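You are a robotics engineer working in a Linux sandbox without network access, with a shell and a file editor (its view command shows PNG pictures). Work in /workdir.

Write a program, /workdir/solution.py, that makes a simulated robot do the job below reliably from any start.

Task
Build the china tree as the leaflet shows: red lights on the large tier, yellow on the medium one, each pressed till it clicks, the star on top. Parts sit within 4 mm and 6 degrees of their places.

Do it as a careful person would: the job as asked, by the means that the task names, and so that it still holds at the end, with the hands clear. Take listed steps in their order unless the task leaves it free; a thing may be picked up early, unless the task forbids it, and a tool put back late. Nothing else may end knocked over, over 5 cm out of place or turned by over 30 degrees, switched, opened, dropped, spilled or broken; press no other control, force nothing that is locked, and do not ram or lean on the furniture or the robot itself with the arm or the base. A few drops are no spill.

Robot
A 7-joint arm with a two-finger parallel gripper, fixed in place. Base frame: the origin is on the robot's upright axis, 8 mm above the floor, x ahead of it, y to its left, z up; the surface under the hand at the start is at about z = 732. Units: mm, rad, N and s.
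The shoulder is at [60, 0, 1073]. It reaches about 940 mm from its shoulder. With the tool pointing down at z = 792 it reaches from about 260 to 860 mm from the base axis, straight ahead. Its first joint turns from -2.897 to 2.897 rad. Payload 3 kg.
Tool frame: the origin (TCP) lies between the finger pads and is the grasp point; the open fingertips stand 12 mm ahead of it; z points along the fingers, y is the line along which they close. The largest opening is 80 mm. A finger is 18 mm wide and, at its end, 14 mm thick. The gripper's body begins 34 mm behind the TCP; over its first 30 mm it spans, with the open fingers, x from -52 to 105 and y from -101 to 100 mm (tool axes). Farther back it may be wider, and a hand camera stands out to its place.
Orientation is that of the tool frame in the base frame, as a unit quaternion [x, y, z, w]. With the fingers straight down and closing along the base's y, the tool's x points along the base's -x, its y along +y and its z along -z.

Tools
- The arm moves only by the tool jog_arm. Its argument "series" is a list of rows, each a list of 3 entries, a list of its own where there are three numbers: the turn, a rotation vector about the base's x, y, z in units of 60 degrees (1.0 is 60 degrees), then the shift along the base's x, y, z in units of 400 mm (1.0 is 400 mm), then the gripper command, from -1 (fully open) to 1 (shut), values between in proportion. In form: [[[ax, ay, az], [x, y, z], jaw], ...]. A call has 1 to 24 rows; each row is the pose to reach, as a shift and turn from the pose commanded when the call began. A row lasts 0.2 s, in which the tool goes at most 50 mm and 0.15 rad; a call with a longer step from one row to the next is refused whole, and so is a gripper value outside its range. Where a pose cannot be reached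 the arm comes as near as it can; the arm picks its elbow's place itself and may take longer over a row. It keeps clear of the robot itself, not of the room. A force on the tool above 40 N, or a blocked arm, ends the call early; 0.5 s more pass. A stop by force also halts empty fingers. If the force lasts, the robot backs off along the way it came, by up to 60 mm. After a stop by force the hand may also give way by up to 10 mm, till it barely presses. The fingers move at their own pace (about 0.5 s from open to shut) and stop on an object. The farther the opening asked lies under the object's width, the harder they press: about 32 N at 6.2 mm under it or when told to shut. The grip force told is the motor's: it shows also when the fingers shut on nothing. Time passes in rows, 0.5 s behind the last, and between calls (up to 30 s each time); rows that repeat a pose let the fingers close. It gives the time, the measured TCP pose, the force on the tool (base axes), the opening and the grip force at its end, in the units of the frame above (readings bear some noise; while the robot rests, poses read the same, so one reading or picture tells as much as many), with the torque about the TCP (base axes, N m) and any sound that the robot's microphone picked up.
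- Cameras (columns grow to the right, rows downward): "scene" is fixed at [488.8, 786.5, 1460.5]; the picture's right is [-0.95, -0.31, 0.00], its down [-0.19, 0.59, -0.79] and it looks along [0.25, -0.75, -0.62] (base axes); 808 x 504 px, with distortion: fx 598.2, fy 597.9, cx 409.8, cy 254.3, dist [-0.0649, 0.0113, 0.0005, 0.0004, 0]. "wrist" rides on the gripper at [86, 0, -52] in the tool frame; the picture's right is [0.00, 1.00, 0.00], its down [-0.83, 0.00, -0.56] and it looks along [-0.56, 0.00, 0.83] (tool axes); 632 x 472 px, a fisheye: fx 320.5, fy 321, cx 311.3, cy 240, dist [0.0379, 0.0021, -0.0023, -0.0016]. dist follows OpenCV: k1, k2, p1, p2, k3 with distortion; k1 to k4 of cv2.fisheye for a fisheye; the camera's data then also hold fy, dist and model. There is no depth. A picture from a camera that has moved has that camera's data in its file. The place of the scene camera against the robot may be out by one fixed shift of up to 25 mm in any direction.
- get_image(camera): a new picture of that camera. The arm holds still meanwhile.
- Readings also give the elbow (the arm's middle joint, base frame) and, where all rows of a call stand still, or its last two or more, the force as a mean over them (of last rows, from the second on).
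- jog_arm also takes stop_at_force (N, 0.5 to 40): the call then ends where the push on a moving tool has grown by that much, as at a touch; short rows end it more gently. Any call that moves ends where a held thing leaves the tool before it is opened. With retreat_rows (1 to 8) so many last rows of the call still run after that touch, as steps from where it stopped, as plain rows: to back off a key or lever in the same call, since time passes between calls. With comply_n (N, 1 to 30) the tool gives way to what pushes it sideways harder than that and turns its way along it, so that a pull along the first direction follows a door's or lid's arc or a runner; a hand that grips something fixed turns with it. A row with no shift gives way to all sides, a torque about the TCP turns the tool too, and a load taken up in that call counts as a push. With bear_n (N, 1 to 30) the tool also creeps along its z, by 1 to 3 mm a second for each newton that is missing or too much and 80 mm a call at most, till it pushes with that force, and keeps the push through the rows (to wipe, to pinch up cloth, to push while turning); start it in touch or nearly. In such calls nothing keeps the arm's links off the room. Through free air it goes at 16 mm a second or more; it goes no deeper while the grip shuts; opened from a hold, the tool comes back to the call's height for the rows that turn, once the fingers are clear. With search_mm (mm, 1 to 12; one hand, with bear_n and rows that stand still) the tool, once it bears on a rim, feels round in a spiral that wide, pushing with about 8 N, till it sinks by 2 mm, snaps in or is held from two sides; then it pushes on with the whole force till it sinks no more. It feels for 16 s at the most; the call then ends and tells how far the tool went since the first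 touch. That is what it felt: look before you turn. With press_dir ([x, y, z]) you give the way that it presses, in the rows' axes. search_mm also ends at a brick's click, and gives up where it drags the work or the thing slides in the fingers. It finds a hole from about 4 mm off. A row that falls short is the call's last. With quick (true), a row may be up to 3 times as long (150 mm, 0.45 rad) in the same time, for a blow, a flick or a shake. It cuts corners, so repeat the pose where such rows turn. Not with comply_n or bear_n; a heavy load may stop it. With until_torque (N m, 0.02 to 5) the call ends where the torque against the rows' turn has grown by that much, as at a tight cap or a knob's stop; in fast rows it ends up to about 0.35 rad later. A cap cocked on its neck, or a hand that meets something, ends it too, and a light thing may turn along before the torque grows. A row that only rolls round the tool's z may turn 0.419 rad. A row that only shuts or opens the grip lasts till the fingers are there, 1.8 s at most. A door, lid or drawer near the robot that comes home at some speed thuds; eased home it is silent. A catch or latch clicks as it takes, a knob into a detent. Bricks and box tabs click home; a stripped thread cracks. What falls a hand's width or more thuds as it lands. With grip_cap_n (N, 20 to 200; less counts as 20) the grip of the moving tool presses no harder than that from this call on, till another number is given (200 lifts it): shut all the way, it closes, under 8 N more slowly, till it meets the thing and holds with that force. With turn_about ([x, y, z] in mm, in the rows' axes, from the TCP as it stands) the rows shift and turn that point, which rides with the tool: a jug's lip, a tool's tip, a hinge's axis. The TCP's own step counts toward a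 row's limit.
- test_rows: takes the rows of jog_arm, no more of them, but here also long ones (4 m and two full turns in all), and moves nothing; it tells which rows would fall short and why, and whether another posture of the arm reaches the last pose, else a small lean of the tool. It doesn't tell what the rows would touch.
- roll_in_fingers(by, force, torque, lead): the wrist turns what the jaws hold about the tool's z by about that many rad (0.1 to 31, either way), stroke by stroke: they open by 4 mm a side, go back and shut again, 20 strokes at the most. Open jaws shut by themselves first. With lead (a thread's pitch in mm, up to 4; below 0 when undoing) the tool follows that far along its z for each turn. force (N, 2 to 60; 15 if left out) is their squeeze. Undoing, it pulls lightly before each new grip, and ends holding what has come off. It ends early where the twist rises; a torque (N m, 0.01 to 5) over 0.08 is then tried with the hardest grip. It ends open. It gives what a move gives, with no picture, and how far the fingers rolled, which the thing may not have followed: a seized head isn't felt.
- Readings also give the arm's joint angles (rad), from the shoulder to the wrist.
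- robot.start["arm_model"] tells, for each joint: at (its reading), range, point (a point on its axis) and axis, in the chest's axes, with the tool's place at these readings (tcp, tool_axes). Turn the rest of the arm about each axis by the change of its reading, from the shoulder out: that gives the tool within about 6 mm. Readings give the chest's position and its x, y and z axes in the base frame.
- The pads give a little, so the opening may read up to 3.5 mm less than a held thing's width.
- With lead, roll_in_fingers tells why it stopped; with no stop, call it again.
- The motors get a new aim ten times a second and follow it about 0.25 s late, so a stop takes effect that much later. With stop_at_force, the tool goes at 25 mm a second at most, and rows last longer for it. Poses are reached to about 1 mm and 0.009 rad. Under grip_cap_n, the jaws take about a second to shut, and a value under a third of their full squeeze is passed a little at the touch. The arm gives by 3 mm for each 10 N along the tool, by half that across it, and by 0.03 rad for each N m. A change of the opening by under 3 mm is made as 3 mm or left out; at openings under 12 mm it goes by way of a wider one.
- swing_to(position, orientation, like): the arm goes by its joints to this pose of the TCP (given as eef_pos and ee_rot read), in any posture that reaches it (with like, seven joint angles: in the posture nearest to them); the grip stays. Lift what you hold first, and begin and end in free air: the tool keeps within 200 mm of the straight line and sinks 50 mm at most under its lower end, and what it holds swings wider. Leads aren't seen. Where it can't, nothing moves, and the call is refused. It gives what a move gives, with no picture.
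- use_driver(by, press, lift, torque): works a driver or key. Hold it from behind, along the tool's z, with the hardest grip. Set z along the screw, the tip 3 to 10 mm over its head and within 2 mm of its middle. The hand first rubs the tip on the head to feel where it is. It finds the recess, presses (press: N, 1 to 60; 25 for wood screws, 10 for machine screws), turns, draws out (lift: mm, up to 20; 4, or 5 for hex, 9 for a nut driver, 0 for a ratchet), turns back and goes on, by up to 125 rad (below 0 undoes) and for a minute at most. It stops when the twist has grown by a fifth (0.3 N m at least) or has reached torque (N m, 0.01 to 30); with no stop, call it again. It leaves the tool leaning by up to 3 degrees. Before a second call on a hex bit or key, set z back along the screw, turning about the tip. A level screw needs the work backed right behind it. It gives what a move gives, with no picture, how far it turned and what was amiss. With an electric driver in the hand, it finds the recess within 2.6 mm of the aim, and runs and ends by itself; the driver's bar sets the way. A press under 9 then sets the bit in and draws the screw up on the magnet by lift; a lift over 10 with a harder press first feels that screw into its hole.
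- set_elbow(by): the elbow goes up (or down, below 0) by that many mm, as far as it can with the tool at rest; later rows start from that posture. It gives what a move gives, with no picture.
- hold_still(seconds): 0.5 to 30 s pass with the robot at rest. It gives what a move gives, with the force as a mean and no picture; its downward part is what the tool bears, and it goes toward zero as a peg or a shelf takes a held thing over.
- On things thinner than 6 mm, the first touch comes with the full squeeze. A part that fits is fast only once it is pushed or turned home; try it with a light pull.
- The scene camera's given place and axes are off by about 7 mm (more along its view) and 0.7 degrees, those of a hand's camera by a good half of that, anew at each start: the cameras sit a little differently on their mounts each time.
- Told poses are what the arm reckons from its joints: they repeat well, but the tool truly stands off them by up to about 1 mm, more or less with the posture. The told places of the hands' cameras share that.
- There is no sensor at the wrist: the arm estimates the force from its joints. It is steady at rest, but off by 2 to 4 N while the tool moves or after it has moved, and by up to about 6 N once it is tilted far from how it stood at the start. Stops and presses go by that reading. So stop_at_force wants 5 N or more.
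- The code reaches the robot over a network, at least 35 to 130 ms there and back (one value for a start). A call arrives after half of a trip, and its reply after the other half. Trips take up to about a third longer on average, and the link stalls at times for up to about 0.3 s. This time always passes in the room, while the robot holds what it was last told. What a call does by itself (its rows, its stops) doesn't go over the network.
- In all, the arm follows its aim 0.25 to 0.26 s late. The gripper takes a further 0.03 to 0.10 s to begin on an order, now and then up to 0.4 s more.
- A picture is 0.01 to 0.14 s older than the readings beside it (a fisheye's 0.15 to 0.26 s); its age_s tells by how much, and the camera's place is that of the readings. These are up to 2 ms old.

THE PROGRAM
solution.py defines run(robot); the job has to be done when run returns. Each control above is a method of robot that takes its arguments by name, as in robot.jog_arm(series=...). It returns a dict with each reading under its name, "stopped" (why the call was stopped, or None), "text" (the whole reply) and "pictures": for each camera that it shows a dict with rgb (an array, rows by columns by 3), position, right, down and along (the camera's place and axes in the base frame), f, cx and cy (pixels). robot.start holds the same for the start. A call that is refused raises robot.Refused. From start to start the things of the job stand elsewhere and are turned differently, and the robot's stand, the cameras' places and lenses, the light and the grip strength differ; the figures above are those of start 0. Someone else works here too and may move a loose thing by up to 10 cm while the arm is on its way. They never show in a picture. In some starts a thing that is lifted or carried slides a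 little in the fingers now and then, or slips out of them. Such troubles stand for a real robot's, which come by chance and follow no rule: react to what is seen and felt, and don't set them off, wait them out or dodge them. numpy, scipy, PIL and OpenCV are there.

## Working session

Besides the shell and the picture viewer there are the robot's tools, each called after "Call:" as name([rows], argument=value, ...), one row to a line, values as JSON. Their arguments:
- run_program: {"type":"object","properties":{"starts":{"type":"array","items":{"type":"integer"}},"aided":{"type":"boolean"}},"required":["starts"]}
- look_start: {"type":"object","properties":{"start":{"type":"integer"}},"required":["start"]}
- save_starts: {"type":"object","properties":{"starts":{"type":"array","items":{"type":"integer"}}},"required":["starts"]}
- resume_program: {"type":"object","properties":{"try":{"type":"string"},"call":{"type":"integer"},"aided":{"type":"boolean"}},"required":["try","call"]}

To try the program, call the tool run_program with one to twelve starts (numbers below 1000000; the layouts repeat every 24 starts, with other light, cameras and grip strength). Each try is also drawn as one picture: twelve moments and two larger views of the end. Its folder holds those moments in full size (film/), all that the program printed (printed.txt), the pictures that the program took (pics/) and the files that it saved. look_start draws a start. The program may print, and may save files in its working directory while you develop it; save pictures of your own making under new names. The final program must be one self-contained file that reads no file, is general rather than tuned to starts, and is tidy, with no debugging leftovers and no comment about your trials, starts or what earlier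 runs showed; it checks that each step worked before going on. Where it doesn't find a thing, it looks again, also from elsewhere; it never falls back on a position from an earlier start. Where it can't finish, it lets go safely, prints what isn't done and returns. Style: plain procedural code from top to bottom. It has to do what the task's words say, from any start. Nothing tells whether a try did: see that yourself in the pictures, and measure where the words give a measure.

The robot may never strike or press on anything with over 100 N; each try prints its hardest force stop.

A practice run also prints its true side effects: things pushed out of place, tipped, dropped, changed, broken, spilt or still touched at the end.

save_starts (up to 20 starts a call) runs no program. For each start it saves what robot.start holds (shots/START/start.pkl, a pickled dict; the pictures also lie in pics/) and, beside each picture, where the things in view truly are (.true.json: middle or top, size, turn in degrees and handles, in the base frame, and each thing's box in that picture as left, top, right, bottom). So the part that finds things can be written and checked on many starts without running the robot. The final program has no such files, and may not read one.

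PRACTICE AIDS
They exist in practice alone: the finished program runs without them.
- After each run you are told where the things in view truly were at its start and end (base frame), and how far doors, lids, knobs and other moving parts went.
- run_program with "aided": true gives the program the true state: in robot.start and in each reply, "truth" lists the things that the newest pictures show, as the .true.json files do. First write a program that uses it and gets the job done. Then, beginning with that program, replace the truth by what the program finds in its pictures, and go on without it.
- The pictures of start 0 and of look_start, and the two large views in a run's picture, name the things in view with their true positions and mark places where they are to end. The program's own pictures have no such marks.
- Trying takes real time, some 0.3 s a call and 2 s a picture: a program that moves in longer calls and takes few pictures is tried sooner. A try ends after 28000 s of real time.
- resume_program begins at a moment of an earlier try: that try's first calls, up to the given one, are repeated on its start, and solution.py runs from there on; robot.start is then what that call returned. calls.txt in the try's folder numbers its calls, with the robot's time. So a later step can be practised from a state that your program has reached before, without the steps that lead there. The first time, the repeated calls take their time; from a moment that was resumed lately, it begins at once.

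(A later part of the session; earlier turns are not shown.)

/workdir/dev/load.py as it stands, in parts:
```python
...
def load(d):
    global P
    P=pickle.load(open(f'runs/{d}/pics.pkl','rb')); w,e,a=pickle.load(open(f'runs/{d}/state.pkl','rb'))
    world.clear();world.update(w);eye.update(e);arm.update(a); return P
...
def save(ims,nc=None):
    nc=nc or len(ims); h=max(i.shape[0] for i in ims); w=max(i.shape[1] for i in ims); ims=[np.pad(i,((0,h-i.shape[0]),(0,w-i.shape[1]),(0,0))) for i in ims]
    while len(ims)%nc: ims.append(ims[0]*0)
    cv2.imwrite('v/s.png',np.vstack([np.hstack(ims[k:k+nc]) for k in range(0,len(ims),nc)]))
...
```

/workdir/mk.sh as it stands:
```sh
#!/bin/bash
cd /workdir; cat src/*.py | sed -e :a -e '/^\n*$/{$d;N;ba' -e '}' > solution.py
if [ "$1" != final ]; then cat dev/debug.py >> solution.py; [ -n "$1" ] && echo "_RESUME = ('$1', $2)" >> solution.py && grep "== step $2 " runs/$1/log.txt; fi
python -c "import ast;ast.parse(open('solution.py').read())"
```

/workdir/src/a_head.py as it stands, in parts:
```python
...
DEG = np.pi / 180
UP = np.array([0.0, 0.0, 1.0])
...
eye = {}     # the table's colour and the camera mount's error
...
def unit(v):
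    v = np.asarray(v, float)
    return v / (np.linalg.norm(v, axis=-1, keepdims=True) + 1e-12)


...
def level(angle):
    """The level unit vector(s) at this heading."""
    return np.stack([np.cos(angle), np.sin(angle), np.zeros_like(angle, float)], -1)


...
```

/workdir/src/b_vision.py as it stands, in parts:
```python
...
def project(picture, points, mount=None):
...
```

```bash
cd /workdir && tail -n 32 src/f_job.py; echo ------; sed -n '/^def face_sockets/,/^def find_lights/p' src/b_vision.py; echo -----; cat dev/debug.py; cat lg; cat dev/ed.py; cat dev/load.py
```

```text
                if [type(trouble) for trouble in troubles[-2:]] == [NoRoom, NoRoom]:
                    take_down()
            step(*arguments)
            return True
        except (Trouble, arm["robot"].Refused) as trouble:
            print(f"{name}: {trouble}")
            troubles.append(trouble)
    return False


def withdraw():
    """Set down whatever is still held, and take the open hand clear of the work."""
    with suppress(Trouble, arm["robot"].Refused):
        put_away()
    with suppress(Trouble, arm["robot"].Refused):
        if arm["held"]:
            feel_down(world["table"], 0, slack=np.inf)
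            release("loose")
        rise(np.clip(world["table"] + 380 - arm["pos"][2], 20, 150), pace=20)


def run(robot):
    begin(robot)
    steps = [("finding the parts", survey),
             ("the large tier with the red lights", add_tier, "large"),
             ("the medium tier with the yellow lights", add_tier, "medium"),
             ("the small tier", add_tier, "small"),
             ("the star", fit_star)]
    while steps and attempt(*steps[0]):
        steps.pop(0)
    withdraw()
    print("Not done: " + ", ".join(step[0] for step in steps) if steps else "The tree is built.")
------
def face_sockets(tier, pictures):
    """Turn a tier's frame by whole lobes, so that it fits the sockets and the lights in them."""
    if tier["kind"] not in SOCKET_RADIUS:
        return tier
    filled = [light["socket"] for light in lights_on(tier)]

    def score(choice):
        holes = on_part(choice, sockets(tier["kind"]))
        lit = mean_seen(looks_like(pictures, COLOUR[tier["kind"]], holes[:, None] + np.outer([9, 13, 17], UP)), (0, -1))
        return np.where(np.isin(range(4), filled), lit, hole_contrast(pictures, holes)).sum()

    return max((dict(tier, axes=tier["axes"] @ turn_z(angle)) for angle in circle(8)), key=lambda t: round(score(t), 3))


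def stands_in(colour, pictures, hole):
    """Whether a light of this colour, or the star, stands in the hole."""
    heights = [20, 28, 36] if colour == "star" else [4, 10, 16]
    return mean_seen(looks_like(pictures, colour, hole + np.outer(heights, UP))) > 0.7


def match_light(colour, picture, centre):
    """The lying light that fits best close to this spot, and how well it fits (0 to 1)."""
    grid = level_grid(centre, 36, 0.75)
    image = mean_seen(looks_like([picture], colour, grid), 0).astype(np.float32)
    offsets = level_grid(0, 24, 0.75)
    view = camera_pose(picture)[0] - centre
    rays = offsets + np.linspace(-5.6, 5.6, 9).reshape(-1, 1, 1, 1) * view / view[2]
    best_score, best = 0.0, None
    for yaw in circle(90):
        along, across, height = np.moveaxis(rays @ turn_z(yaw), -1, 0)
        radius = np.interp(along + 8.5, *LIGHT_SHAPE.T, left=-1, right=-1)
        template = ramp(np.max(radius - np.hypot(across, height), 0), -0.7, 0.7).astype(np.float32)
        score = cv2.matchTemplate(image, template, cv2.TM_CCORR) * 2
        score /= cv2.matchTemplate(image ** 2, cv2.dilate(template, np.ones((11, 11))), cv2.TM_CCORR) + np.sum(template ** 2)
        if score.max() > best_score:
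            i, j = np.add(np.unravel_index(score.argmax(), score.shape), len(offsets) // 2)
            best_score, best = score.max(), new_part(colour, grid[i, j] - 8.5 * level(yaw), turn_z(yaw) @ LYING)
    return best, best_score


def find_lights(colour, pictures, centre, reach):
-----


# ======== development instrumentation (not part of the final program)
import time as _time, pickle as _pickle, traceback as _tb, builtins as _b, sys as _sys, zlib as _zlib
_RESUME = None
np.set_printoptions(precision=1, suppress=True, linewidth=200)
_D = {'depth': 0, 'calls': 0, 'pics': [], 'truth': None}
def _log(*a):
    with open('log.txt', 'a') as f: _b.print(f"{_D['calls']:4d} " + ' ' * _D['depth'] + ' '.join(str(x) for x in a), file=f)
def _fmt(v):
    if isinstance(v, dict) and 'kind' in v: return f"{v['kind']}@{v['pos']}/{(heading(v['axes'][:,2]) if lean_of(v)>1 else yaw_of(v))/DEG:.1f}/{lean_of(v)/DEG:.1f}"
    if isinstance(v, dict) and 'joints' in v: return f"pose{v['pos']} q{v['joints']} c{v['cost']:.1f}"
    if isinstance(v, dict) or callable(v): return ''
    if isinstance(v, tuple): return ' '.join(map(_fmt, v))
    if isinstance(v, list) and v and isinstance(v[0], tuple): return ''
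    if isinstance(v, float): return f'{v:.2f}'
    if isinstance(v, np.ndarray): return str(v) if v.size <= 7 and v.ndim < 2 else ''
    if isinstance(v, list) and v and isinstance(v[0], dict): return f'<{len(v)}>'
    return str(v)[:60]
def _wrap(name, enter=True):
    f = globals()[name]
    def g(*a, **k):
        s = name + ' ' + ' '.join(_fmt(x) for x in a)
        if enter: _log(s)
        _D['depth'] += 1
        try: r = f(*a, **k)
        except Exception as e:
            _D['depth'] -= 1
            if not getattr(e, 'seen', 0): _log('!!', s, repr(e)); e.seen = 1
            raise
        _D['depth'] -= 1
        if not enter:
            x = ''
            if name == 'fit_fallen': x = _true(r[0])
            if name in ('measure', 'approach', 'check_held', 'stem_showing'): s = name + ' ' + _fmt(a[0]); x = f"q{_D.get('q', 0):.2f} " + _true(a[0])
            _log(s, '->', _fmt(r), x)
        return r
    globals()[name] = g
def _true(part):
    T = [t for t in _D['truth'] or [] if part['kind'] in t['name']]
    if not T: return ''
    c = on_part(part, {'plinth': 43.5, 'large': 39, 'medium': 37, 'small': 42, 'block': 10, 'star': 20.5}.get(part['kind'], 8.5) * UP)
    t = min(T, key=lambda t: np.linalg.norm(t['centre'] - c))
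    return f"true{t['centre'] - c} y{t['yaw']} t{t['tilt']}"
for _n in 'survey calibrate clear_round_plinth place_plinth seat_tier take_lying bring_to_hand start_in_socket press_home fit_star move_aside lay_down stand_up take_from_block press_in put_away shift_block take_fallen_star inspect'.split():
    if _n in globals(): _wrap(_n)
for _n in 'measure approach check_held feel_down peck travel set_table find_large_parts find_loose_lights find_fallen fit_fallen is_seated grasp stem_showing'.split(): _wrap(_n, False)
_fit = fit
def fit(*a, **k):
    r = _fit(*a, **k); _D['q'] = r[2]
    if k.get('reaches', (0,))[0] == 14: _log('fit', _fmt(r[0]), f'q{r[2]:.2f}', _true(r[0]), arm['held']['pos'][2] - on_part(r[0], sockets(r[0]['kind']))[apart(on_part(r[0], sockets(r[0]['kind'])), arm['pos']).argmin(), 2].round(1) if arm['held'] and arm['held']['kind'] in LIGHTS else '')
    return r
class _Robot:
    def __init__(s, r): s.r = r; s.start = r.start; s.Refused = r.Refused
    def __getattr__(s, n):
        def f(**k):
            r = getattr(s.r, n)(**k); _D['calls'] += 1
            if n == 'get_image':
                _D['truth'] = r.get('truth'); c = dict(r['pictures'][k['camera']]); p, R = tool_pose()
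                c.update(tag=f"c{_D['calls']}", p=p, R=R, w=arm['reading']['gripper_width'], truth=r.get('truth'), eye=_pickle.loads(_pickle.dumps(eye)),
                         world=_pickle.loads(_pickle.dumps({k: v for k, v in world.items() if not k.endswith(' map')})))
                _D['pics'].append(c); _log('pic', len(_D['pics']) - 1)
            elif r.get('heard') or np.linalg.norm(r['wrist_force']) > 12 or r['stopped'] and (k.get('stop_at_force', 0) > 9 or 'asked' not in r['stopped']):
                _log('*', r.get('heard'), (r['stopped'] or '')[:30], r['eef_pos'], r['wrist_force'], r['gripper_width'], *[f"{t['name'][:3]}{t['centre'][2]:.0f}/{t['tilt']}" for t in r.get('truth') or [] if np.linalg.norm(np.subtract(t['centre'], r['eef_pos'])) < 75])
            if n == 'jog_arm' and _sys._getframe(2).f_code.co_name == 'push_in' and len(k['series']) == 1:
                _D['push'] = _D.get('push', '') + f"{_sys._getframe(2).f_locals['mouth'][2] - r['eef_pos'][2]:.1f}/{r['wrist_force'][2]:.0f} "
            elif _D.get('push'): _log('push', _D.pop('push'))
            _watch(n, k, r)
            return r
        return f
def _watch(n, k, r):
    T = r.get('truth'); O = _D.get('last'); _D['last'] = T
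    if not T or not O or n == 'get_image' or len(T) != len(O): return
    if [t['name'] for t in T] != [t['name'] for t in O]: return
    for t, o in zip(T, O):
        if 'christ' in t['name']: continue
        d = np.subtract(t['centre'], o['centre'])
        if arm['held'] and arm['held']['kind'] in t['name'] and np.linalg.norm(o['centre'] - tool_pose()[0]) < 45:
            R = Rotation.from_quat(r['ee_rot']).as_matrix(); e = (t['centre'] - np.array(r['eef_pos'])) @ R - (o['centre'] - tool_pose()[0]) @ tool_pose()[1]
            if np.linalg.norm(e) > 1.9: _log('~~ in hand', n, t['name'][:6], e, t['yaw'], t['tilt'], r['gripper_width'])
        elif arm['held'] and arm['held']['kind'] in COLOUR and COLOUR[arm['held']['kind']] in t['name'] and t['tilt'] < 10: continue
        elif np.linalg.norm(d) > 7 or abs(t['tilt'] - o['tilt']) > 4:
            _log('~~ moved', n, t['name'][:6], o['centre'], d, t['yaw'] - o['yaw'], t['tilt'], 'tcp', r['eef_pos'], r['gripper_width'])
_attempt = attempt
_D['states'] = {}; _D['step'] = 0
def attempt(name, *a):
    _D['step'] += 1
    if _RESUME:
        if _D['step'] < _RESUME[1]: return True
        if _D['step'] == _RESUME[1]:
            w, e, m = _pickle.loads(_zlib.decompress(_pickle.load(open(f'/workdir/runs/{_RESUME[0]}/states.pkl', 'rb'))[_RESUME[1]]))
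            world.update(w); eye.update(e); arm.update(m)
    _D['states'][_D['step']] = _zlib.compress(_pickle.dumps((dict(world, **{k: v.astype(np.float16) for k, v in world.items() if k.endswith(' map')}), eye, {k: v for k, v in arm.items() if k != 'robot'})), 1)
    _log('== step', _D['step'], name)
    return _attempt(name, *a)
_run = run
def run(robot):
    t = _time.time()
    try: _run(_Robot(robot))
    except Exception: _log(_tb.format_exc()); print(_tb.format_exc()[-600:])
    _log('end', _time.time() - t, _time.process_time(), eye['mount'])
    _pickle.dump(_D['states'], open('states.pkl', 'wb'))
    _pickle.dump(_D['pics'], open('pics.pkl', 'wb'))
    _pickle.dump((world, eye, {k: v for k, v in arm.items() if k != 'robot'}), open('state.pkl', 'wb'))
_DROP = None
_tfb = take_from_block
def take_from_block(part, *a):
    global _DROP
    _tfb(part, *a)
    if _DROP and part['kind'] == 'star':
        move(arm['pos'] + _DROP[:3], turn(np.array(_DROP[3:]) * DEG) @ arm['axes']); _DROP = None
        set_opening(40); rise(60); set_opening(0)
_LOOP = 0
_attempt2 = attempt
def attempt(name, *a):
    ok = _attempt2(name, *a); rng = np.random.default_rng(_LOOP)
    for k in range(_LOOP if name == 'the star' else 0):
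        if not ok: break
        star = world['star']; _log('RESULT', [(t['centre'], t['yaw'], t['tilt']) for t in _D['truth'] if 'star' in t['name'] or 'small' in t['name']])
        az, ti = combinations(yaw_of(star) + circle(2), [0, -.17, -.35])
        pick = rank(world['small']['pos'] + (84 + STAR_GRIP) * UP, tool_axes(az, ti), 0, 18, 40, [star])[0]
        travel(pick); assert grasp(star, pick['pos'], pick['axes'], 20, 7.5); rise(18, pace=4)
        travel(rank(on_part(world['block'], STAR_HOLE) + rng.normal(0, 3, 3) + rng.uniform(50, 75) * UP, turn_z(circle(7)) @ arm['axes'], rng.uniform(0, 3, 7), 20, 0)[0])
        release('fallen', 30); rise(60); arm['robot'].hold_still(seconds=3); survey()
        ok = _attempt(name, *a)
    return ok
_SLIPS = []
_tc = take_china
def take_china(part, targets):
    r = _tc(part, targets)
    if _SLIPS and _SLIPS[0][0] == part['kind']:
        _, ref, off, tilt = _SLIPS.pop(0); _log('FORCED', ref, off, tilt)
        out = heading(world[ref]['pos'] - arm['shoulder'])
        travel(rank(*tool_for(world[ref]['pos'] + turn_z(out) @ off, turn(level(out) * tilt * DEG) @ turn_z(circle(12))), 0, 70, 40, [])[0]); rise(-40)
        w = arm['opening']; set_opening(80); rise(70); set_opening(0)
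    return r
#!/bin/bash
# lg run [from] [to] [extra grep -v]
awk -v a=${2:-0} -v b=${3:-99999} '$1+0>=a && $1+0<=b || $1+0==0&&NR>3' /workdir/runs/$1/log.txt | grep -v -e travel -e ' pic ' -e find_large -e set_table -e put_away -e "${4:-zzz}" | sed 's/  */ /g' | cut -c1-190
import re
def sub(f,a,b):
    s=open(f).read(); assert s.count(a)==1,(f,a,s.count(a)); open(f,'w').write(s.replace(a,b))
def fn(f,name,new):
    s=open(f).read(); m=re.search(r'^def %s\(.*?(?=^\S|\Z)'%name,s,re.S|re.M); assert m,name
    open(f,'w').write(s[:m.start()]+(new.strip('\n')+'\n\n\n' if new else '')+s[m.end():])
A,B,C,D,S,F=['src/'+n for n in 'a_head.py b_vision.py c_hand.py d_move.py e_survey.py f_job.py'.split()]; G='dev/debug.py'
import glob,pickle,time,sys
for _f in sorted(glob.glob('/workdir/src/*.py')): exec(open(_f).read())
np.set_printoptions(precision=2,suppress=True,linewidth=170)
def load(d):
    global P
    P=pickle.load(open(f'runs/{d}/pics.pkl','rb')); w,e,a=pickle.load(open(f'runs/{d}/state.pkl','rb'))
    world.clear();world.update(w);eye.update(e);arm.update(a); return P
def at(i):
    c=P[i]; world.update(pickle.loads(pickle.dumps(c['world']))); eye.update(c['eye']); arm['reading']=dict(arm['reading'],eef_pos=c['p'],ee_rot=Rotation.from_matrix(c['R']).as_quat(),gripper_width=c['w']); return dv(c)
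def draw(pic,parts=(),sc=2,crop=None,chan=None,pts=None):
    im=pic['rgb'][:,:,::-1].copy() if chan is None else np.dstack([(pic[chan]*255).clip(0,255).astype(np.uint8)]*3)
    im=cv2.resize(im,None,fx=sc,fy=sc,interpolation=cv2.INTER_CUBIC)
    L=[] if pts is None else [pts]
    for p in parts:
        _,cu,f=outlines(p,camera_pose(pic)[0]); L.append(cu[f])
    for X in L:
        for u in project(pic,X): cv2.circle(im,tuple(((u+.5)*sc-.5).round().astype(int)),1,(255,255,0),-1)
    if crop: im=im[int(crop[1]*sc):int(crop[3]*sc),int(crop[0]*sc):int(crop[2]*sc)]
    return im
def save(ims,nc=None):
    nc=nc or len(ims); h=max(i.shape[0] for i in ims); w=max(i.shape[1] for i in ims); ims=[np.pad(i,((0,h-i.shape[0]),(0,w-i.shape[1]),(0,0))) for i in ims]
    while len(ims)%nc: ims.append(ims[0]*0)
    cv2.imwrite('v/s.png',np.vstack([np.hstack(ims[k:k+nc]) for k in range(0,len(ims),nc)]))
def dv(c): return develop(dict(c,hand=(c['p'],c['R'],c['w'])))
```

```bash
cd /workdir && ./mk.sh && tail -n 5 solution.py && ls runs | tail -n 20
```

```text
        _, ref, off, tilt = _SLIPS.pop(0); _log('FORCED', ref, off, tilt)
        out = heading(world[ref]['pos'] - arm['shoulder'])
        travel(rank(*tool_for(world[ref]['pos'] + turn_z(out) @ off, turn(level(out) * tilt * DEG) @ turn_z(circle(12))), 0, 70, 40, [])[0]); rise(-40)
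        w = arm['opening']; set_opening(80); rise(70); set_opening(0)
    return r
033_start18
033_start19
033_start8
034_start12
034_start18
034_start20
034_start21
034_start22
034_start23
034_start3
034_start8
035_start3
036_start3
037_start3
038_start8
039_start21
040_start8
041_start8
042_start8
043_start8
```

Call:
run_program(starts=[26,33,42,45,46,28,36,39], aided=true)

```text
start 26: the program ran to its end; ended at 833 s after 572 calls; force stops 1, the hardest at 40 N; side effects: none; picture: runs/044_start26/film.png
truly, at the start (base frame, mm): china tree plinth middle [244.0, 488.0, 792.0], turned 121.0 degrees; large tree tier middle [151.0, 766.0, 788.0], turned -132.0 degrees; medium tree tier middle [625.0, 656.0, 786.0], turned 137.0 degrees; small tree tier middle [762.0, 350.0, 791.0], turned -72.0 degrees; tree star middle [557.0, 295.0, 789.0], turned -48.0 degrees; red tree light middle [263.0, 284.0, 755.0], turned -73.0 degrees; red tree light middle [313.0, 314.0, 755.0], turned 28.0 degrees; red tree light middle [605.0, 506.0, 755.0], turned 117.0 degrees; red tree light middle [402.0, 538.0, 755.0], turned -47.0 degrees; yellow tree light middle [457.0, 551.0, 755.0], turned 55.0 degrees; yellow tree light middle [615.0, 374.0, 755.0], turned -31.0 degrees; yellow tree light middle [398.0, 328.0, 755.0], turned 89.0 degrees; yellow tree light middle [467.0, 279.0, 755.0], turned -66.0 degrees
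truly, at the end (base frame, mm): china tree plinth middle [244.0, 488.0, 792.0], turned 121.0 degrees; large tree tier middle [244.0, 487.0, 822.0], turned -111.0 degrees; medium tree tier middle [244.0, 487.0, 878.0], turned 69.0 degrees; small tree tier middle [244.0, 487.0, 937.0], turned -22.0 degrees; tree star middle [244.0, 487.0, 999.0], turned -21.0 degrees; red tree light middle [208.0, 568.0, 816.0], turned 150.0 degrees; red tree light middle [162.0, 451.0, 816.0], turned -172.0 degrees; red tree light middle [325.0, 523.0, 816.0], turned 40.0 degrees; red tree light middle [280.0, 405.0, 816.0], turned -36.0 degrees; yellow tree light middle [186.0, 509.0, 874.0], turned 175.0 degrees; yellow tree light middle [221.0, 429.0, 874.0], turned -36.0 degrees; yellow tree light middle [266.0, 545.0, 874.0], turned 41.0 degrees; yellow tree light middle [302.0, 464.0, 874.0], turned -26.0 degrees
The tree is built.

start 33: the program ran to its end; ended at 953 s after 640 calls; force stops 1, the hardest at 40 N; side effects: none; picture: runs/044_start33/film.png
truly, at the start (base frame, mm): china tree plinth middle [415.0, 603.0, 790.0], turned -48.0 degrees; large tree tier middle [200.0, 764.0, 785.0], turned -43.0 degrees; medium tree tier middle [633.0, 447.0, 783.0], turned -45.0 degrees; small tree tier middle [388.0, 248.0, 788.0], turned -76.0 degrees; tree star middle [564.0, 256.0, 786.0], turned -50.0 degrees; red tree light middle [748.0, 269.0, 752.0], turned 92.0 degrees; red tree light middle [618.0, 271.0, 752.0], turned 47.0 degrees; red tree light middle [687.0, 321.0, 752.0], turned 137.0 degrees; red tree light middle [369.0, 469.0, 752.0], turned 89.0 degrees; yellow tree light middle [515.0, 144.0, 752.0], turned 52.0 degrees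; yellow tree light middle [581.0, 622.0, 752.0], turned 165.0 degrees; yellow tree light middle [662.0, 202.0, 752.0], turned -112.0 degrees; yellow tree light middle [409.0, 414.0, 752.0], turned 61.0 degrees; drilled teak block middle [512.0, 319.0, 756.0], turned -50.0 degrees
truly, at the end (base frame, mm): china tree plinth middle [415.0, 603.0, 790.0], turned -48.0 degrees; large tree tier middle [415.0, 604.0, 819.0], turned -31.0 degrees; medium tree tier middle [416.0, 605.0, 875.0], turned -30.0 degrees; small tree tier middle [416.0, 604.0, 934.0], turned -75.0 degrees; tree star middle [417.0, 604.0, 996.0], turned -119.0 degrees; red tree light middle [329.0, 582.0, 813.0], turned -151.0 degrees; red tree light middle [393.0, 691.0, 813.0], turned 157.0 degrees; red tree light middle [501.0, 626.0, 813.0], turned -28.0 degrees; red tree light middle [437.0, 518.0, 813.0], turned -61.0 degrees; yellow tree light middle [469.0, 574.0, 871.0], turned -74.0 degrees; yellow tree light middle [384.0, 551.0, 871.0], turned -136.0 degrees; yellow tree light middle [362.0, 636.0, 872.0], turned 143.0 degrees; yellow tree light middle [447.0, 659.0, 871.0], turned 15.0 degrees; china tree leaflet middle [559.0, 904.0, 879.0], turned -49.0 degrees
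the star: the star part slipped out of the fingers
The tree is built.

start 42: the program ran to its end; ended at 939 s after 654 calls; force stops 3, the hardest at 47 N; side effects: none; picture: runs/044_start42/film.png
truly, at the start (base frame, mm): china tree plinth middle [437.0, 232.0, 784.0], turned 16.0 degrees; large tree tier middle [513.0, 529.0, 780.0], turned 77.0 degrees; medium tree tier middle [741.0, 61.0, 778.0], turned 148.0 degrees; small tree tier middle [673.0, -180.0, 783.0], turned -96.0 degrees; tree star middle [542.0, -109.0, 781.0], turned -86.0 degrees; red tree light middle [493.0, -123.0, 747.0], turned 76.0 degrees; red tree light middle [595.0, 174.0, 747.0], turned 122.0 degrees; red tree light middle [472.0, 20.0, 747.0], turned -109.0 degrees; red tree light middle [334.0, 81.0, 747.0], turned 45.0 degrees; yellow tree light middle [620.0, 324.0, 747.0], turned 145.0 degrees; yellow tree light middle [413.0, -11.0, 747.0], turned 158.0 degrees; yellow tree light middle [400.0, 100.0, 747.0], turned 82.0 degrees; yellow tree light middle [591.0, 4.0, 747.0], turned -113.0 degrees; drilled teak block middle [537.0, -28.0, 751.0], turned -86.0 degrees
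truly, at the end (base frame, mm): large tree tier middle [438.0, 233.0, 814.0], turned 121.0 degrees; medium tree tier middle [439.0, 233.0, 870.0], turned -149.0 degrees; small tree tier middle [440.0, 232.0, 929.0], turned -59.0 degrees; tree star middle [440.0, 232.0, 991.0], turned -59.0 degrees; red tree light middle [524.0, 211.0, 808.0], turned 33.0 degrees; red tree light middle [459.0, 319.0, 808.0], turned 23.0 degrees; red tree light middle [351.0, 254.0, 808.0], turned 135.0 degrees; red tree light middle [416.0, 146.0, 808.0], turned -129.0 degrees; yellow tree light middle [407.0, 286.0, 866.0], turned -148.0 degrees; yellow tree light middle [471.0, 180.0, 866.0], turned -16.0 degrees; yellow tree light middle [386.0, 201.0, 866.0], turned 142.0 degrees; yellow tree light middle [492.0, 265.0, 867.0], turned -179.0 degrees
the medium tier with the yellow lights: the yellow part slipped out of the fingers
The tree is built.

start 45: the program ran to its end; ended at 804 s after 541 calls; force stops 1, the hardest at 40 N; side effects: none; picture: runs/044_start45/film.png
truly, at the start (base frame, mm): china tree plinth middle [363.0, 597.0, 786.0], turned -38.0 degrees; large tree tier middle [181.0, 786.0, 781.0], turned 21.0 degrees; medium tree tier middle [566.0, 544.0, 779.0], turned -39.0 degrees; small tree tier middle [775.0, 510.0, 784.0], turned 157.0 degrees; tree star middle [557.0, 333.0, 782.0], turned -44.0 degrees; red tree light middle [713.0, 278.0, 748.0], turned 111.0 degrees; red tree light middle [313.0, 320.0, 748.0], turned -162.0 degrees; red tree light middle [403.0, 719.0, 748.0], turned -75.0 degrees; red tree light middle [318.0, 461.0, 748.0], turned -30.0 degrees; yellow tree light middle [433.0, 220.0, 748.0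], turned 116.0 degrees; yellow tree light middle [271.0, 414.0, 748.0], turned 16.0 degrees; yellow tree light middle [443.0, 308.0, 748.0], turned -160.0 degrees; yellow tree light middle [219.0, 520.0, 748.0], turned -168.0 degrees
truly, at the end (base frame, mm): china tree plinth middle [363.0, 597.0, 786.0], turned -38.0 degrees; large tree tier middle [363.0, 597.0, 815.0], turned 63.0 degrees; medium tree tier middle [363.0, 597.0, 871.0], turned -27.0 degrees; small tree tier middle [363.0, 597.0, 930.0], turned -161.0 degrees; tree star middle [364.0, 597.0, 993.0], turned -27.0 degrees; red tree light middle [335.0, 681.0, 809.0], turned 56.0 degrees; red tree light middle [279.0, 569.0, 809.0], turned 173.0 degrees; red tree light middle [448.0, 625.0, 809.0], turned 25.0 degrees; red tree light middle [391.0, 512.0, 809.0], turned -79.0 degrees; yellow tree light middle [335.0, 542.0, 867.0], turned -89.0 degrees; yellow tree light middle [391.0, 653.0, 867.0], turned 110.0 degrees; yellow tree light middle [418.0, 570.0, 868.0], turned 34.0 degrees; yellow tree light middle [307.0, 626.0, 867.0], turned 93.0 degrees
The tree is built.

start 46: the program ran to its end; ended at 933 s after 633 calls; force stops 1, the hardest at 40 N; side effects: none; picture: runs/044_start46/film.png
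truly, at the start (base frame, mm): china tree plinth middle [691.0, 163.0, 776.0], turned 179.0 degrees; large tree tier middle [652.0, 489.0, 771.0], turned 141.0 degrees; medium tree tier middle [720.0, -33.0, 769.0], turned -84.0 degrees; small tree tier middle [784.0, -242.0, 774.0], turned -161.0 degrees; tree star middle [538.0, -149.0, 773.0], turned -90.0 degrees; red tree light middle [544.0, -235.0, 738.0], turned 172.0 degrees; red tree light middle [570.0, 111.0, 738.0], turned 57.0 degrees; red tree light middle [839.0, 185.0, 738.0], turned -94.0 degrees; red tree light middle [338.0, 56.0, 738.0], turned -121.0 degrees; yellow tree light middle [771.0, 288.0, 738.0], turned 22.0 degrees; yellow tree light middle [487.0, 138.0, 738.0], turned 128.0 degrees; yellow tree light middle [871.0, 109.0, 738.0], turned -81.0 degrees; yellow tree light middle [580.0, 240.0, 738.0], turned 76.0 degrees; drilled teak block middle [538.0, -67.0, 742.0], turned -90.0 degrees
truly, at the end (base frame, mm): china tree plinth middle [691.0, 163.0, 776.0], turned 179.0 degrees; large tree tier middle [692.0, 163.0, 805.0], turned -166.0 degrees; medium tree tier middle [692.0, 163.0, 861.0], turned -75.0 degrees; small tree tier middle [692.0, 163.0, 920.0], turned -121.0 degrees; tree star middle [693.0, 163.0, 983.0], turned -76.0 degrees; red tree light middle [615.0, 209.0, 799.0], turned 163.0 degrees; red tree light middle [768.0, 118.0, 799.0], turned 15.0 degrees; red tree light middle [737.0, 240.0, 799.0], turned 104.0 degrees; red tree light middle [646.0, 87.0, 799.0], turned -74.0 degrees; yellow tree light middle [632.0, 148.0, 857.0], turned 179.0 degrees; yellow tree light middle [752.0, 179.0, 858.0], turned 61.0 degrees; yellow tree light middle [677.0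, 223.0, 857.0], turned 119.0 degrees; yellow tree light middle [708.0, 103.0, 857.0], turned -37.0 degrees
The tree is built.

start 28: the program ran to its end; ended at 951 s after 648 calls; force stops 1, the hardest at 40 N; side effects: none; picture: runs/044_start28/film.png
truly, at the start (base frame, mm): china tree plinth middle [705.0, 135.0, 785.0], turned 174.0 degrees; large tree tier middle [680.0, 462.0, 781.0], turned 50.0 degrees; medium tree tier middle [707.0, -98.0, 779.0], turned 84.0 degrees; small tree tier middle [713.0, -255.0, 784.0], turned -95.0 degrees; tree star middle [554.0, -169.0, 782.0], turned -94.0 degrees; red tree light middle [419.0, -137.0, 748.0], turned 170.0 degrees; red tree light middle [541.0, 180.0, 748.0], turned -87.0 degrees; red tree light middle [573.0, -272.0, 748.0], turned 85.0 degrees; red tree light middle [626.0, -277.0, 748.0], turned -60.0 degrees; yellow tree light middle [799.0, 18.0, 748.0], turned 41.0 degrees; yellow tree light middle [485.0, -266.0, 748.0], turned -123.0 degrees; yellow tree light middle [368.0, 20.0, 748.0], turned 0.0 degrees; yellow tree light middle [574.0, 147.0, 748.0], turned -83.0 degrees; drilled teak block middle [560.0, -87.0, 752.0], turned -94.0 degrees
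truly, at the end (base frame, mm): china tree plinth middle [705.0, 135.0, 785.0], turned 174.0 degrees; large tree tier middle [705.0, 134.0, 815.0], turned 101.0 degrees; medium tree tier middle [705.0, 134.0, 871.0], turned 101.0 degrees; small tree tier middle [706.0, 134.0, 930.0], turned -79.0 degrees; tree star middle [707.0, 134.0, 992.0], turned -79.0 degrees; red tree light middle [754.0, 208.0, 809.0], turned 12.0 degrees; red tree light middle [631.0, 184.0, 809.0], turned 71.0 degrees; red tree light middle [779.0, 85.0, 809.0], turned 13.0 degrees; red tree light middle [656.0, 60.0, 809.0], turned -139.0 degrees; yellow tree light middle [693.0, 195.0, 867.0], turned 13.0 degrees; yellow tree light middle [717.0, 73.0, 867.0], turned -95.0 degrees; yellow tree light middle [766.0, 147.0, 867.0], turned 11.0 degrees; yellow tree light middle [644.0, 122.0, 867.0], turned -94.0 degrees; china tree leaflet middle [980.0, 297.0, 874.0], turned -97.0 degrees
the large tier with the red lights: the red part slipped out of the fingers
The tree is built.

start 36: the program ran to its end; ended at 961 s after 633 calls; force stops 0; side effects: none; picture: runs/044_start36/film.png
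truly, at the start (base frame, mm): china tree plinth middle [693.0, 271.0, 792.0], turned -92.0 degrees; large tree tier middle [719.0, 592.0, 787.0], turned 122.0 degrees; medium tree tier middle [755.0, 88.0, 785.0], turned -98.0 degrees; small tree tier middle [829.0, -88.0, 790.0], turned 96.0 degrees; tree star middle [584.0, -22.0, 789.0], turned -92.0 degrees; red tree light middle [540.0, 12.0, 754.0], turned 172.0 degrees; red tree light middle [350.0, 123.0, 754.0], turned 177.0 degrees; red tree light middle [652.0, -106.0, 754.0], turned 88.0 degrees; red tree light middle [647.0, 72.0, 754.0], turned 79.0 degrees; yellow tree light middle [751.0, 385.0, 754.0], turned 24.0 degrees; yellow tree light middle [691.0, 402.0, 754.0], turned 98.0 degrees; yellow tree light middle [503.0, 168.0, 754.0], turned -12.0 degrees; yellow tree light middle [585.0, 331.0, 754.0], turned -119.0 degrees; drilled teak block middle [587.0, 60.0, 758.0], turned -92.0 degrees
truly, at the end (base frame, mm): china tree plinth middle [693.0, 271.0, 792.0], turned -92.0 degrees; large tree tier middle [693.0, 270.0, 821.0], turned -67.0 degrees; medium tree tier middle [693.0, 271.0, 877.0], turned -67.0 degrees; small tree tier middle [693.0, 271.0, 936.0], turned 113.0 degrees; tree star middle [694.0, 271.0, 999.0], turned -67.0 degrees; red tree light middle [610.0, 303.0, 815.0], turned -157.0 degrees; red tree light middle [776.0, 237.0, 815.0], turned -14.0 degrees; red tree light middle [660.0, 188.0, 815.0], turned -66.0 degrees; red tree light middle [726.0, 353.0, 815.0], turned -16.0 degrees; yellow tree light middle [668.0, 328.0, 873.0], turned 116.0 degrees; yellow tree light middle [750.0, 296.0, 873.0], turned -23.0 degrees; yellow tree light middle [717.0,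 214.0, 873.0], turned -111.0 degrees; yellow tree light middle [636.0, 246.0, 873.0], turned -173.0 degrees
The tree is built.

start 39: the program ran to its end; ended at 915 s after 596 calls; force stops 1, the hardest at 41 N; side effects: none; picture: runs/044_start39/film.png
truly, at the start (base frame, mm): china tree plinth middle [607.0, 373.0, 785.0], turned -84.0 degrees; large tree tier middle [576.0, 634.0, 780.0], turned -135.0 degrees; medium tree tier middle [871.0, 262.0, 778.0], turned 159.0 degrees; small tree tier middle [837.0, 69.0, 783.0], turned -53.0 degrees; tree star middle [563.0, 73.0, 782.0], turned -86.0 degrees; red tree light middle [436.0, 73.0, 748.0], turned 3.0 degrees; red tree light middle [579.0, 127.0, 770.0], turned -101.0 degrees; red tree light middle [466.0, 403.0, 748.0], turned 76.0 degrees; red tree light middle [714.0, 128.0, 748.0], turned -170.0 degrees; yellow tree light middle [729.0, 413.0, 748.0], turned 167.0 degrees; yellow tree light middle [496.0, 301.0, 748.0], turned -165.0 degrees; yellow tree light middle [425.0, 371.0, 748.0], turned -82.0 degrees; yellow tree light middle [567.0, -2.0, 748.0], turned 67.0 degrees; drilled teak block middle [557.0, 155.0, 751.0], turned -86.0 degrees
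truly, at the end (base frame, mm): large tree tier middle [606.0, 374.0, 814.0], turned -146.0 degrees; medium tree tier middle [606.0, 375.0, 870.0], turned 34.0 degrees; small tree tier middle [606.0, 374.0, 929.0], turned -12.0 degrees; tree star middle [606.0, 374.0, 992.0], turned -56.0 degrees; red tree light middle [694.0, 357.0, 808.0], turned -25.0 degrees; red tree light middle [519.0, 391.0, 809.0], turned 16.0 degrees; red tree light middle [589.0, 286.0, 808.0], turned -25.0 degrees; red tree light middle [623.0, 461.0, 808.0], turned 79.0 degrees; yellow tree light middle [571.0, 426.0, 866.0], turned 39.0 degrees; yellow tree light middle [554.0, 340.0, 866.0], turned -162.0 degrees; yellow tree light middle [657.0, 409.0, 866.0], turned -11.0 degrees; yellow tree light middle [640.0, 323.0, 866.0], turned -99.0 degrees; drilled teak block middle [557.0, 155.0, 751.0], turned -86.0 degrees
The tree is built.
```

```bash
cd /workdir && for s in 26 33 42 45 46 28 36 39; do echo "== $s"; grep -e '!!' -e '~~' -e ' end ' runs/044_start$s/log.txt | sed 's/  */ /g' | cut -c1-170 | head -n 14; grep -c snap runs/044_start$s/log.txt; grep -c press_home runs/044_start$s/log.txt; done; ls v | head -50
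```

```text
== 26
 571 end 727.3401391506195 31.604351208 [-0.4 0.6 9.6 -0.1 0.2 0. ]
8
8
== 33
 503 ~~ moved jog_arm yellow [129.0, 487.0, 785.0] [ 0. 0. 112.] 0.0 10 tcp [190.7, 471.7, 925.9] 39.8
 507 ~~ moved jog_arm yellow [359.0, 634.0, 915.0] [ 0. 0. -14.] 1.0 10 tcp [415.6, 604.4, 930.3] 39.8
 508 ~~ moved jog_arm yellow [359.0, 634.0, 901.0] [ 1. 0. -24.] 0.0 11 tcp [415.7, 604.7, 906.3] 39.8
 536 ~~ moved jog_arm yellow [361.0, 635.0, 876.0] [ 0. 2. -4.] 1.0 3 tcp [401.8, 612.0, 903.7] 79.6
 593 ~~ in hand jog_arm tree s [107.8 5.2 113. ] 124.0 125 0.0
 594 ~~ moved hold_still tree s [629.0, 170.0, 780.0] [ 10. -59. -29.] -247.0 92 tcp [563.7, 256.3, 903.9] 0.0
 594 !! travel pose[ 416.6 604. 1006.2] q[ 1. 0.5 0. 1.4 0. 1.2 -1.6] c0.4 Trouble('the star part slipped out of the fingers')
 640 end 828.3627054691315 41.459118748 [-0.6 2. 3.8 -0.3 0.2 0. ]
8
8
== 42
 406 ~~ moved hold_still yellow [432.0, -171.0, 750.0] [ 1. 0. -3.] -324.0 90 tcp [440.6, -227.1, 861.5] 0.0
 406 !! travel pose[ 424. -240. 754.1] q[-0.6 0.3 -0. 2.6 -0. 0.3 -1.4] c1.9 Trouble('the yellow part slipped out of the fingers')
 654 end 776.4006836414337 44.831473595 [ 0.6 -4.6 2.1 0.2 -0.2 0. ]
8
8
== 45
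 540 end 698.6262428760529 27.522644697 [-1. -0.6 2.5 -0.2 -0.2 0. ]
8
8
== 46
 237 ~~ in hand swing_to red tr [-0.5 -1.2 1.5] 3.0 0 11.1
 536 ~~ in hand jog_arm medium [0.5 0.5 6.6] -72.0 0 39.1
 633 end 798.1603155136108 38.037586736 [ 0.7 -1.4 2.6 -0.2 0.1 0. ]
8
8
== 28
 145 ~~ in hand jog_arm red tr [-131. -0.1 36.6] 59.0 80 0.0
 146 ~~ moved hold_still red tr [468.0, -328.0, 749.0] [ 0. 0. -1.] -9.0 90 tcp [428.2, -295.5, 882.2] 0.0
 146 !! travel pose[355.3 283.6 785.2] q[ 0.7 -0. 0.1 2.7 2.1 0.4 -2.5] c3.8 Trouble('the red part slipped out of the fingers')
 477 ~~ in hand swing_to yellow [0.4 1.9 1.1] -64.0 0 10.9
 648 end 785.623931646347 47.412737321 [ 0.3 -1.7 4.7 -0.1 0.5 0. ]
8
8
== 36
 632 end 808.0668239593506 39.935210539 [ 2.2 -2.7 2.6 -0.2 -0.1 0. ]
8
8
== 39
 169 ~~ moved jog_arm red tr [436.0, 73.0, 748.0] [40. 82. 0.] -128.0 90 tcp [435.1, 72.8, 789.1] 24.3
 596 end 770.3865301609039 32.544031954 [-2.9 -1.3 5.6 -0.2 0.3 0. ]
8
8
a.png
b.png
g0.png
g1.png
g2.png
g3.png
g4.png
g5.png
lay.png
s.png
s1.png
```

View /workdir/runs/044_start33/film.png

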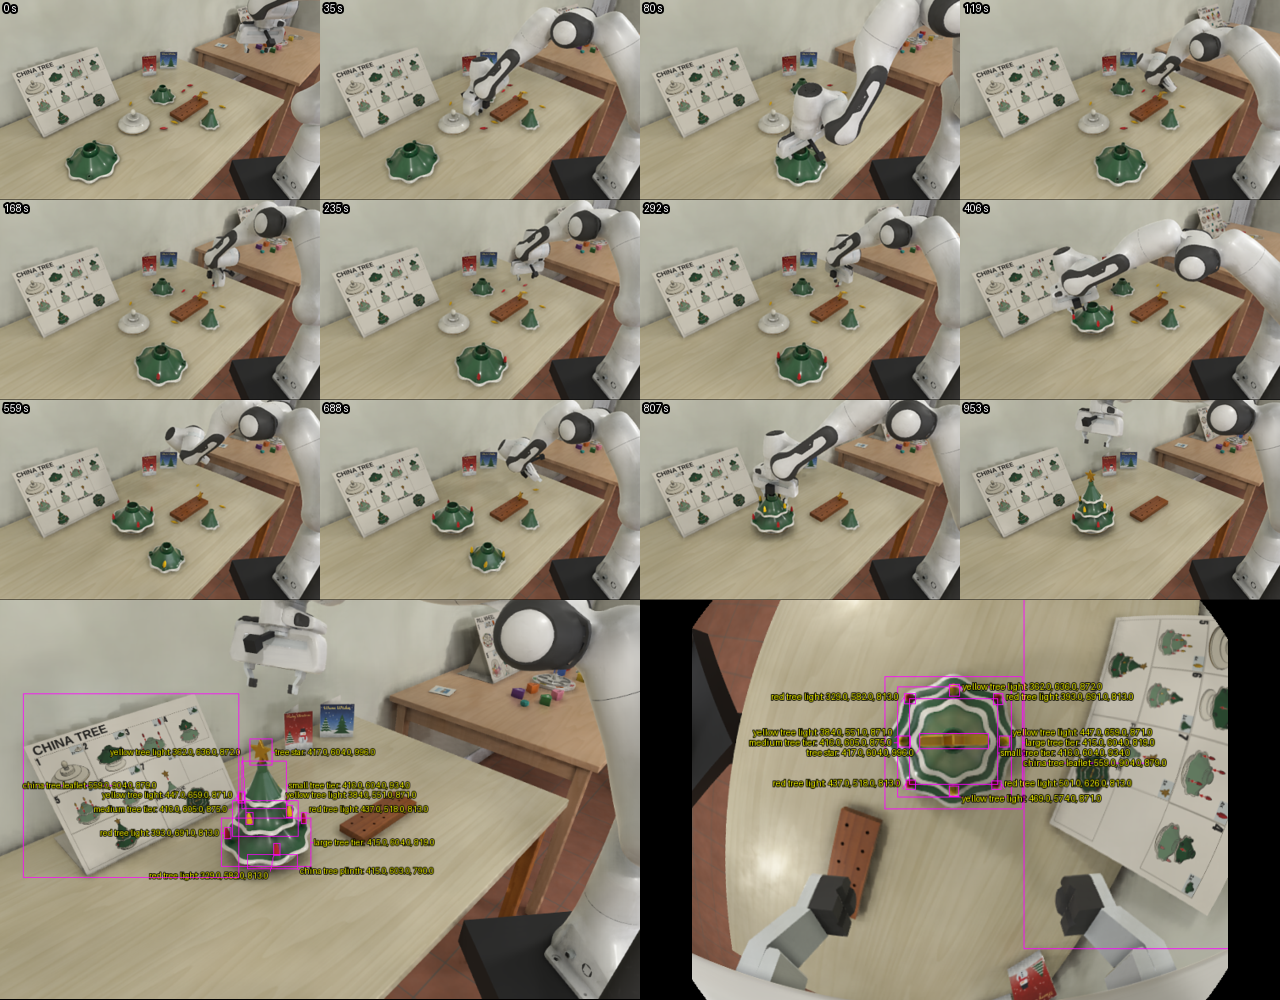

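```bash
cd /workdir && ls -la v; ls; ./lg 044_start33 400 540 | grep -e push -e stem -e start_in -e '~~' ; echo; grep -h push runs/044_*/log.txt | sed 's/  */ /g' | awk '{print $(NF-1), $NF}' | tr '\n' ';'
```

```text
total 22156
drwxr-xr-x 2 agent agent    4096 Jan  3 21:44 .
drwxr-xr-x 9 agent agent    4096 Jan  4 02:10 ..
-rw-r--r-- 1 agent agent 2078161 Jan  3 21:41 a.png
-rw-r--r-- 1 agent agent 1844227 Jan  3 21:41 b.png
-rw-r--r-- 1 agent agent 2469553 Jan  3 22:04 g0.png
-rw-r--r-- 1 agent agent 2464282 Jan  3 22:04 g1.png
-rw-r--r-- 1 agent agent 2446582 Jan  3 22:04 g2.png
-rw-r--r-- 1 agent agent 2337581 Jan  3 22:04 g3.png
-rw-r--r-- 1 agent agent 2170653 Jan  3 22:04 g4.png
-rw-r--r-- 1 agent agent 2394403 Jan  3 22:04 g5.png
-rw-r--r-- 1 agent agent  128582 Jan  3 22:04 lay.png
-rw-r--r-- 1 agent agent  309034 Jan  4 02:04 s.png
-rw-r--r-- 1 agent agent 4017758 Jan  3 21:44 s1.png
dev
lg
mk.sh
pics
runs
shots
solution.py
src
start0
t0.py
t1.py
v
 428 start_in_socket yellow@[687.8 117.1 752.5]/88.0/90.0 medium@[190.9 477.9 745.9]/75.0/0.0
 443 push -0.6/2 0.5/5 1.5/6 3.1/6 3.4/8 4.0/10 3.7/0 
 444 stem_showing yellow@[206.7 532.5 776.2]/-14.8/0.1 -> 6.50 q0.86 true[-0.7 -0.5 -1.7] y30.0 t3
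 475 start_in_socket yellow@[687.4 118. 752.5]/88.0/90.0 medium@[190.8 474.2 745.9]/75.0/0.0
 489 push -0.6/1 1.1/2 2.6/2 3.5/4 4.3/6 4.3/2 
 490 stem_showing yellow@[250.7 454.9 775.6]/-104.9/0.2 -> 6.00 q0.88 true[-0.6 0. -0.1] y-60.0 t1
 503 ~~ moved jog_arm yellow [129.0, 487.0, 785.0] [ 0. 0. 112.] 0.0 10 tcp [190.7, 471.7, 925.9] 39.8
 507 ~~ moved jog_arm yellow [359.0, 634.0, 915.0] [ 0. 0. -14.] 1.0 10 tcp [415.6, 604.4, 930.3] 39.8
 508 ~~ moved jog_arm yellow [359.0, 634.0, 901.0] [ 1. 0. -24.] 0.0 11 tcp [415.7, 604.7, 906.3] 39.8
 536 ~~ moved jog_arm yellow [361.0, 635.0, 876.0] [ 0. 2. -4.] 1.0 3 tcp [401.8, 612.0, 903.7] 79.6

4.5/3 4.5/-3;4.1/3 4.0/-1;4.6/5 4.6/1;4.5/5 4.4/1;4.0/2 4.0/-2;4.2/3 4.2/-0;4.1/6 4.0/2;4.0/6 3.9/1;4.1/4 4.1/2;4.1/6 4.0/2;3.8/5 3.8/1;4.3/12 4.2/4;3.8/4 3.8/1;3.8/5 3.7/2;4.3/6 4.3/1;4.5/6 4.6/1;4.0/6 3.8/1;4.7/5 4.7/0;3.8/5 3.6/-0;4.0/8 3.9/0;-1.1/12 -1.1/0;3.8/6 3.7/1;4.0/6 3.6/1;4.0/10 3.7/0;4.3/6 4.3/2;4.4/7 4.4/2;4.9/4 4.9/-1;3.9/6 3.8/2;5.9/6 5.9/4;4.4/10 4.3/2;4.2/5 4.2/0;3.8/3 3.8/1;4.1/7 4.1/1;3.9/4 3.9/-1;4.1/4 4.1/1;4.3/8 4.0/2;4.3/6 4.0/0;4.1/5 4.1/0;4.3/3 4.3/0;4.3/6 4.3/1;4.2/10 4.2/4;3.9/6 3.9/0;4.4/11 4.0/2;4.9/6 4.9/0;4.5/9 4.4/3;3.8/6 3.4/2;5.0/5 5.0/1;3.9/10 3.5/1;4.2/12 4.0/1;4.1/9 4.0/3;4.8/3 4.6/-0;4.2/5 4.2/2;3.8/8 3.9/3;4.3/2 4.3/2;4.4/6 4.4/6;4.0/6 4.0/6;3.9/3 4.2/-0;4.8/10 4.6/4;4.3/7 4.2/1;4.0/8 3.8/0;4.2/8 4.0/1;4.0/8 4.0/2;3.9/5 3.9/2;4.4/7 4.4/2;4.0/6 4.2/2;
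```

```bash
cd /workdir && ls runs | head -20; ls runs/001*/ runs/001*/pics runs/002*/pics | head -60
```

```text
003_start15
004_start0
005_start0
006_start0
007_start0
008_start0
009_start0
010_start0
011_start0
011_start120
011_start24
011_start48
011_start72
011_start96
012_start0
013_start0
014_start0
015_start0
015_start1
015_start11ls: cannot access 'runs/001*/': No such file or directory
ls: cannot access 'runs/001*/pics': No such file or directory
ls: cannot access 'runs/002*/pics': No such file or directory
```

```bash
cd /workdir && ./lg 044_start33 290 400 | grep -e push -e stem -e start_in -e '~~' -e '\*' -e check_held; ls runs/003_start15 runs/003_start15/pics runs/004_start0 runs/004_start0/pics | head -70; ls pics | head
```

```text
 300 * None [431.0, 542.4, 850.5] [0.6, 0.6, 14.6] 38.9 lar819/0 red817/0
 301 * snap [431.7, 539.7, 845.9] [0.8, -1.7, 19.0] 38.9 lar820/1 red812/0
 312 * None [476.2, 618.6, 850.8] [3.2, -0.8, 14.4] 38.9 lar819/0 red818/1
 313 * snap [478.3, 619.1, 846.5] [1.3, -1.4, 16.8] 39.1 lar819/1 red812/1
 346 start_in_socket yellow@[665. 209.2 752.1]/-112.0/90.0 medium@[191.9 477.2 745.9]/74.5/0.0
 351 check_held yellow@[132.5 493.3 869.7]/44.5/0.3 -> None q0.80 true[ 1.5 -2.3 -0.2] y159.0 t1
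 356 * None [124.8, 500.6, 795.7] [4.3, 0.4, 11.8] 10.3 med783/0 yel789/1
 358 push -1.1/3 -1.1/6 -1.1/12 -1.1/0 
 360 check_held yellow@[131.5 494.6 804.9]/44.5/0.3 -> None q0.80 true[ 1.5 -2.6 -0.4] y159.0 t1
 369 push -0.2/1 1.2/2 1.7/4 3.0/5 3.8/6 3.7/1 
 370 stem_showing yellow@[130.4 493.5 776.2]/44.5/0.2 -> 6.00 q0.80 true[ 0.6 -2.5 -0.7] y157.0 t6
 385 start_in_socket yellow@[751.2 216.5 752.5]/140.0/90.0 medium@[191.7 477.4 745.9]/74.2/0.0
 389 check_held yellow@[174.9 418.6 870.8]/-165.3/0.1 -> None q0.79 true[ 0.1 -0.6 -0.3] y-121.0 t2
 398 push -0.3/0 1.0/2 1.8/3 3.2/3 4.0/6 3.6/1 
 399 stem_showing yellow@[174.4 415.5 776.4]/-165.3/0.1 -> 7.00 q0.79 true[-0.4 -0.5 -0.9] y-121.0 t2
runs/003_start15:
pics

runs/003_start15/pics:
000_scene.json
000_scene.png
000_wrist.json
000_wrist.png

runs/004_start0:
calls.txt
film
film.png
pics
pics.pkl
printed.txt
solution.py

runs/004_start0/pics:
000_scene.json
000_scene.png
000_wrist.json
000_wrist.png
002_wrist.json
002_wrist.png
004_wrist.json
004_wrist.png
007_wrist.json
007_wrist.png
013_wrist.json
013_wrist.png
017_wrist.json
017_wrist.png
022_wrist.json
022_wrist.png
027_wrist.json
027_wrist.png
031_wrist.json
031_wrist.png
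036_wrist.json
036_wrist.png
041_wrist.json
041_wrist.png
046_wrist.json
046_wrist.png
050_wrist.json
050_wrist.png
055_wrist.json
055_wrist.png
060_wrist.json
060_wrist.png
065_wrist.json
065_wrist.png
069_wrist.json
069_wrist.png
074_wrist.json
074_wrist.png
079_wrist.json
079_wrist.png
084_wrist.json
084_wrist.png
088_wrist.json
088_wrist.png
093_wrist.json
093_wrist.png
098_wrist.json
098_wrist.png
103_wrist.json
103_wrist.png
107_wrist.json
```

```bash
cd /workdir && cat > /tmp/leaf.py <<'E'
exec(open('dev/load.py').read())
import itertools
best=[]
for r in ['044_start33','044_start28','044_start46','044_start36']:
    load(r)
    L=None
    for c in P:
        for t in c['truth'] or []:
            if 'leaflet' in t['name'] and 'china' in t['name']: L=t
    if not L: continue
    print(r,L)
    cen=np.array(L['centre']); yaw=L['yaw']*DEG; u=level(yaw); n=level(yaw+np.pi/2); v=unit(UP*np.cos(.45)+n*np.sin(.45))
    g=cen+np.arange(-230,230,.36)[None,:,None]*u-np.arange(-160,160,.36)[:,None,None]*v
    for i,c in enumerate(P):
        eye.update(c['eye']); p=dict(c,position=np.array(c['position']),axes=np.array([c['right'],c['down'],c['along']]))
        px=project(p,g[::100,::100]); ins=((px>0)&(px<[631,471])).all(-1).mean()
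        if ins>.93:
            area=cv2.contourArea(cv2.convexHull(px.reshape(-1,2).astype(np.float32)))
            if (np.sum((g[::100,::100]-p['position'])*p['axes'][2],-1)>0).all() and np.linalg.norm(px-[311,240],axis=-1).max()<380:
                q=project(p,g).astype(np.float32); best.append((area,r,i,cv2.remap(c['rgb'][:,:,::-1],q[...,0],q[...,1],cv2.INTER_CUBIC)))
                best.sort(key=lambda b:-b[0]); best=best[:2]
print([b[:3] for b in best]); save([best[0][3]])
E
python /tmp/leaf.py
```

```text
044_start33 {'name': 'china tree leaflet', 'centre': [559.0, 904.0, 879.0], 'size': [420.0, 193.0, 265.0], 'yaw': -49.0, 'tilt': 0, 'foot_top_z': [746.0, 1011.0]}
044_start28 {'name': 'china tree leaflet', 'centre': [980.0, 297.0, 874.0], 'size': [420.0, 193.0, 265.0], 'yaw': -97.0, 'tilt': 0, 'foot_top_z': [742.0, 1007.0]}
044_start46 {'name': 'china tree leaflet', 'centre': [956.0, 524.0, 865.0], 'size': [420.0, 193.0, 265.0], 'yaw': -104.0, 'tilt': 0, 'foot_top_z': [732.0, 998.0]}
044_start36 {'name': 'china tree leaflet', 'centre': [984.0, 508.0, 881.0], 'size': [420.0, 193.0, 265.0], 'yaw': -91.0, 'tilt': 0, 'foot_top_z': [748.0, 1014.0]}
[(20862.387138073547, '044_start46', 58)]
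```

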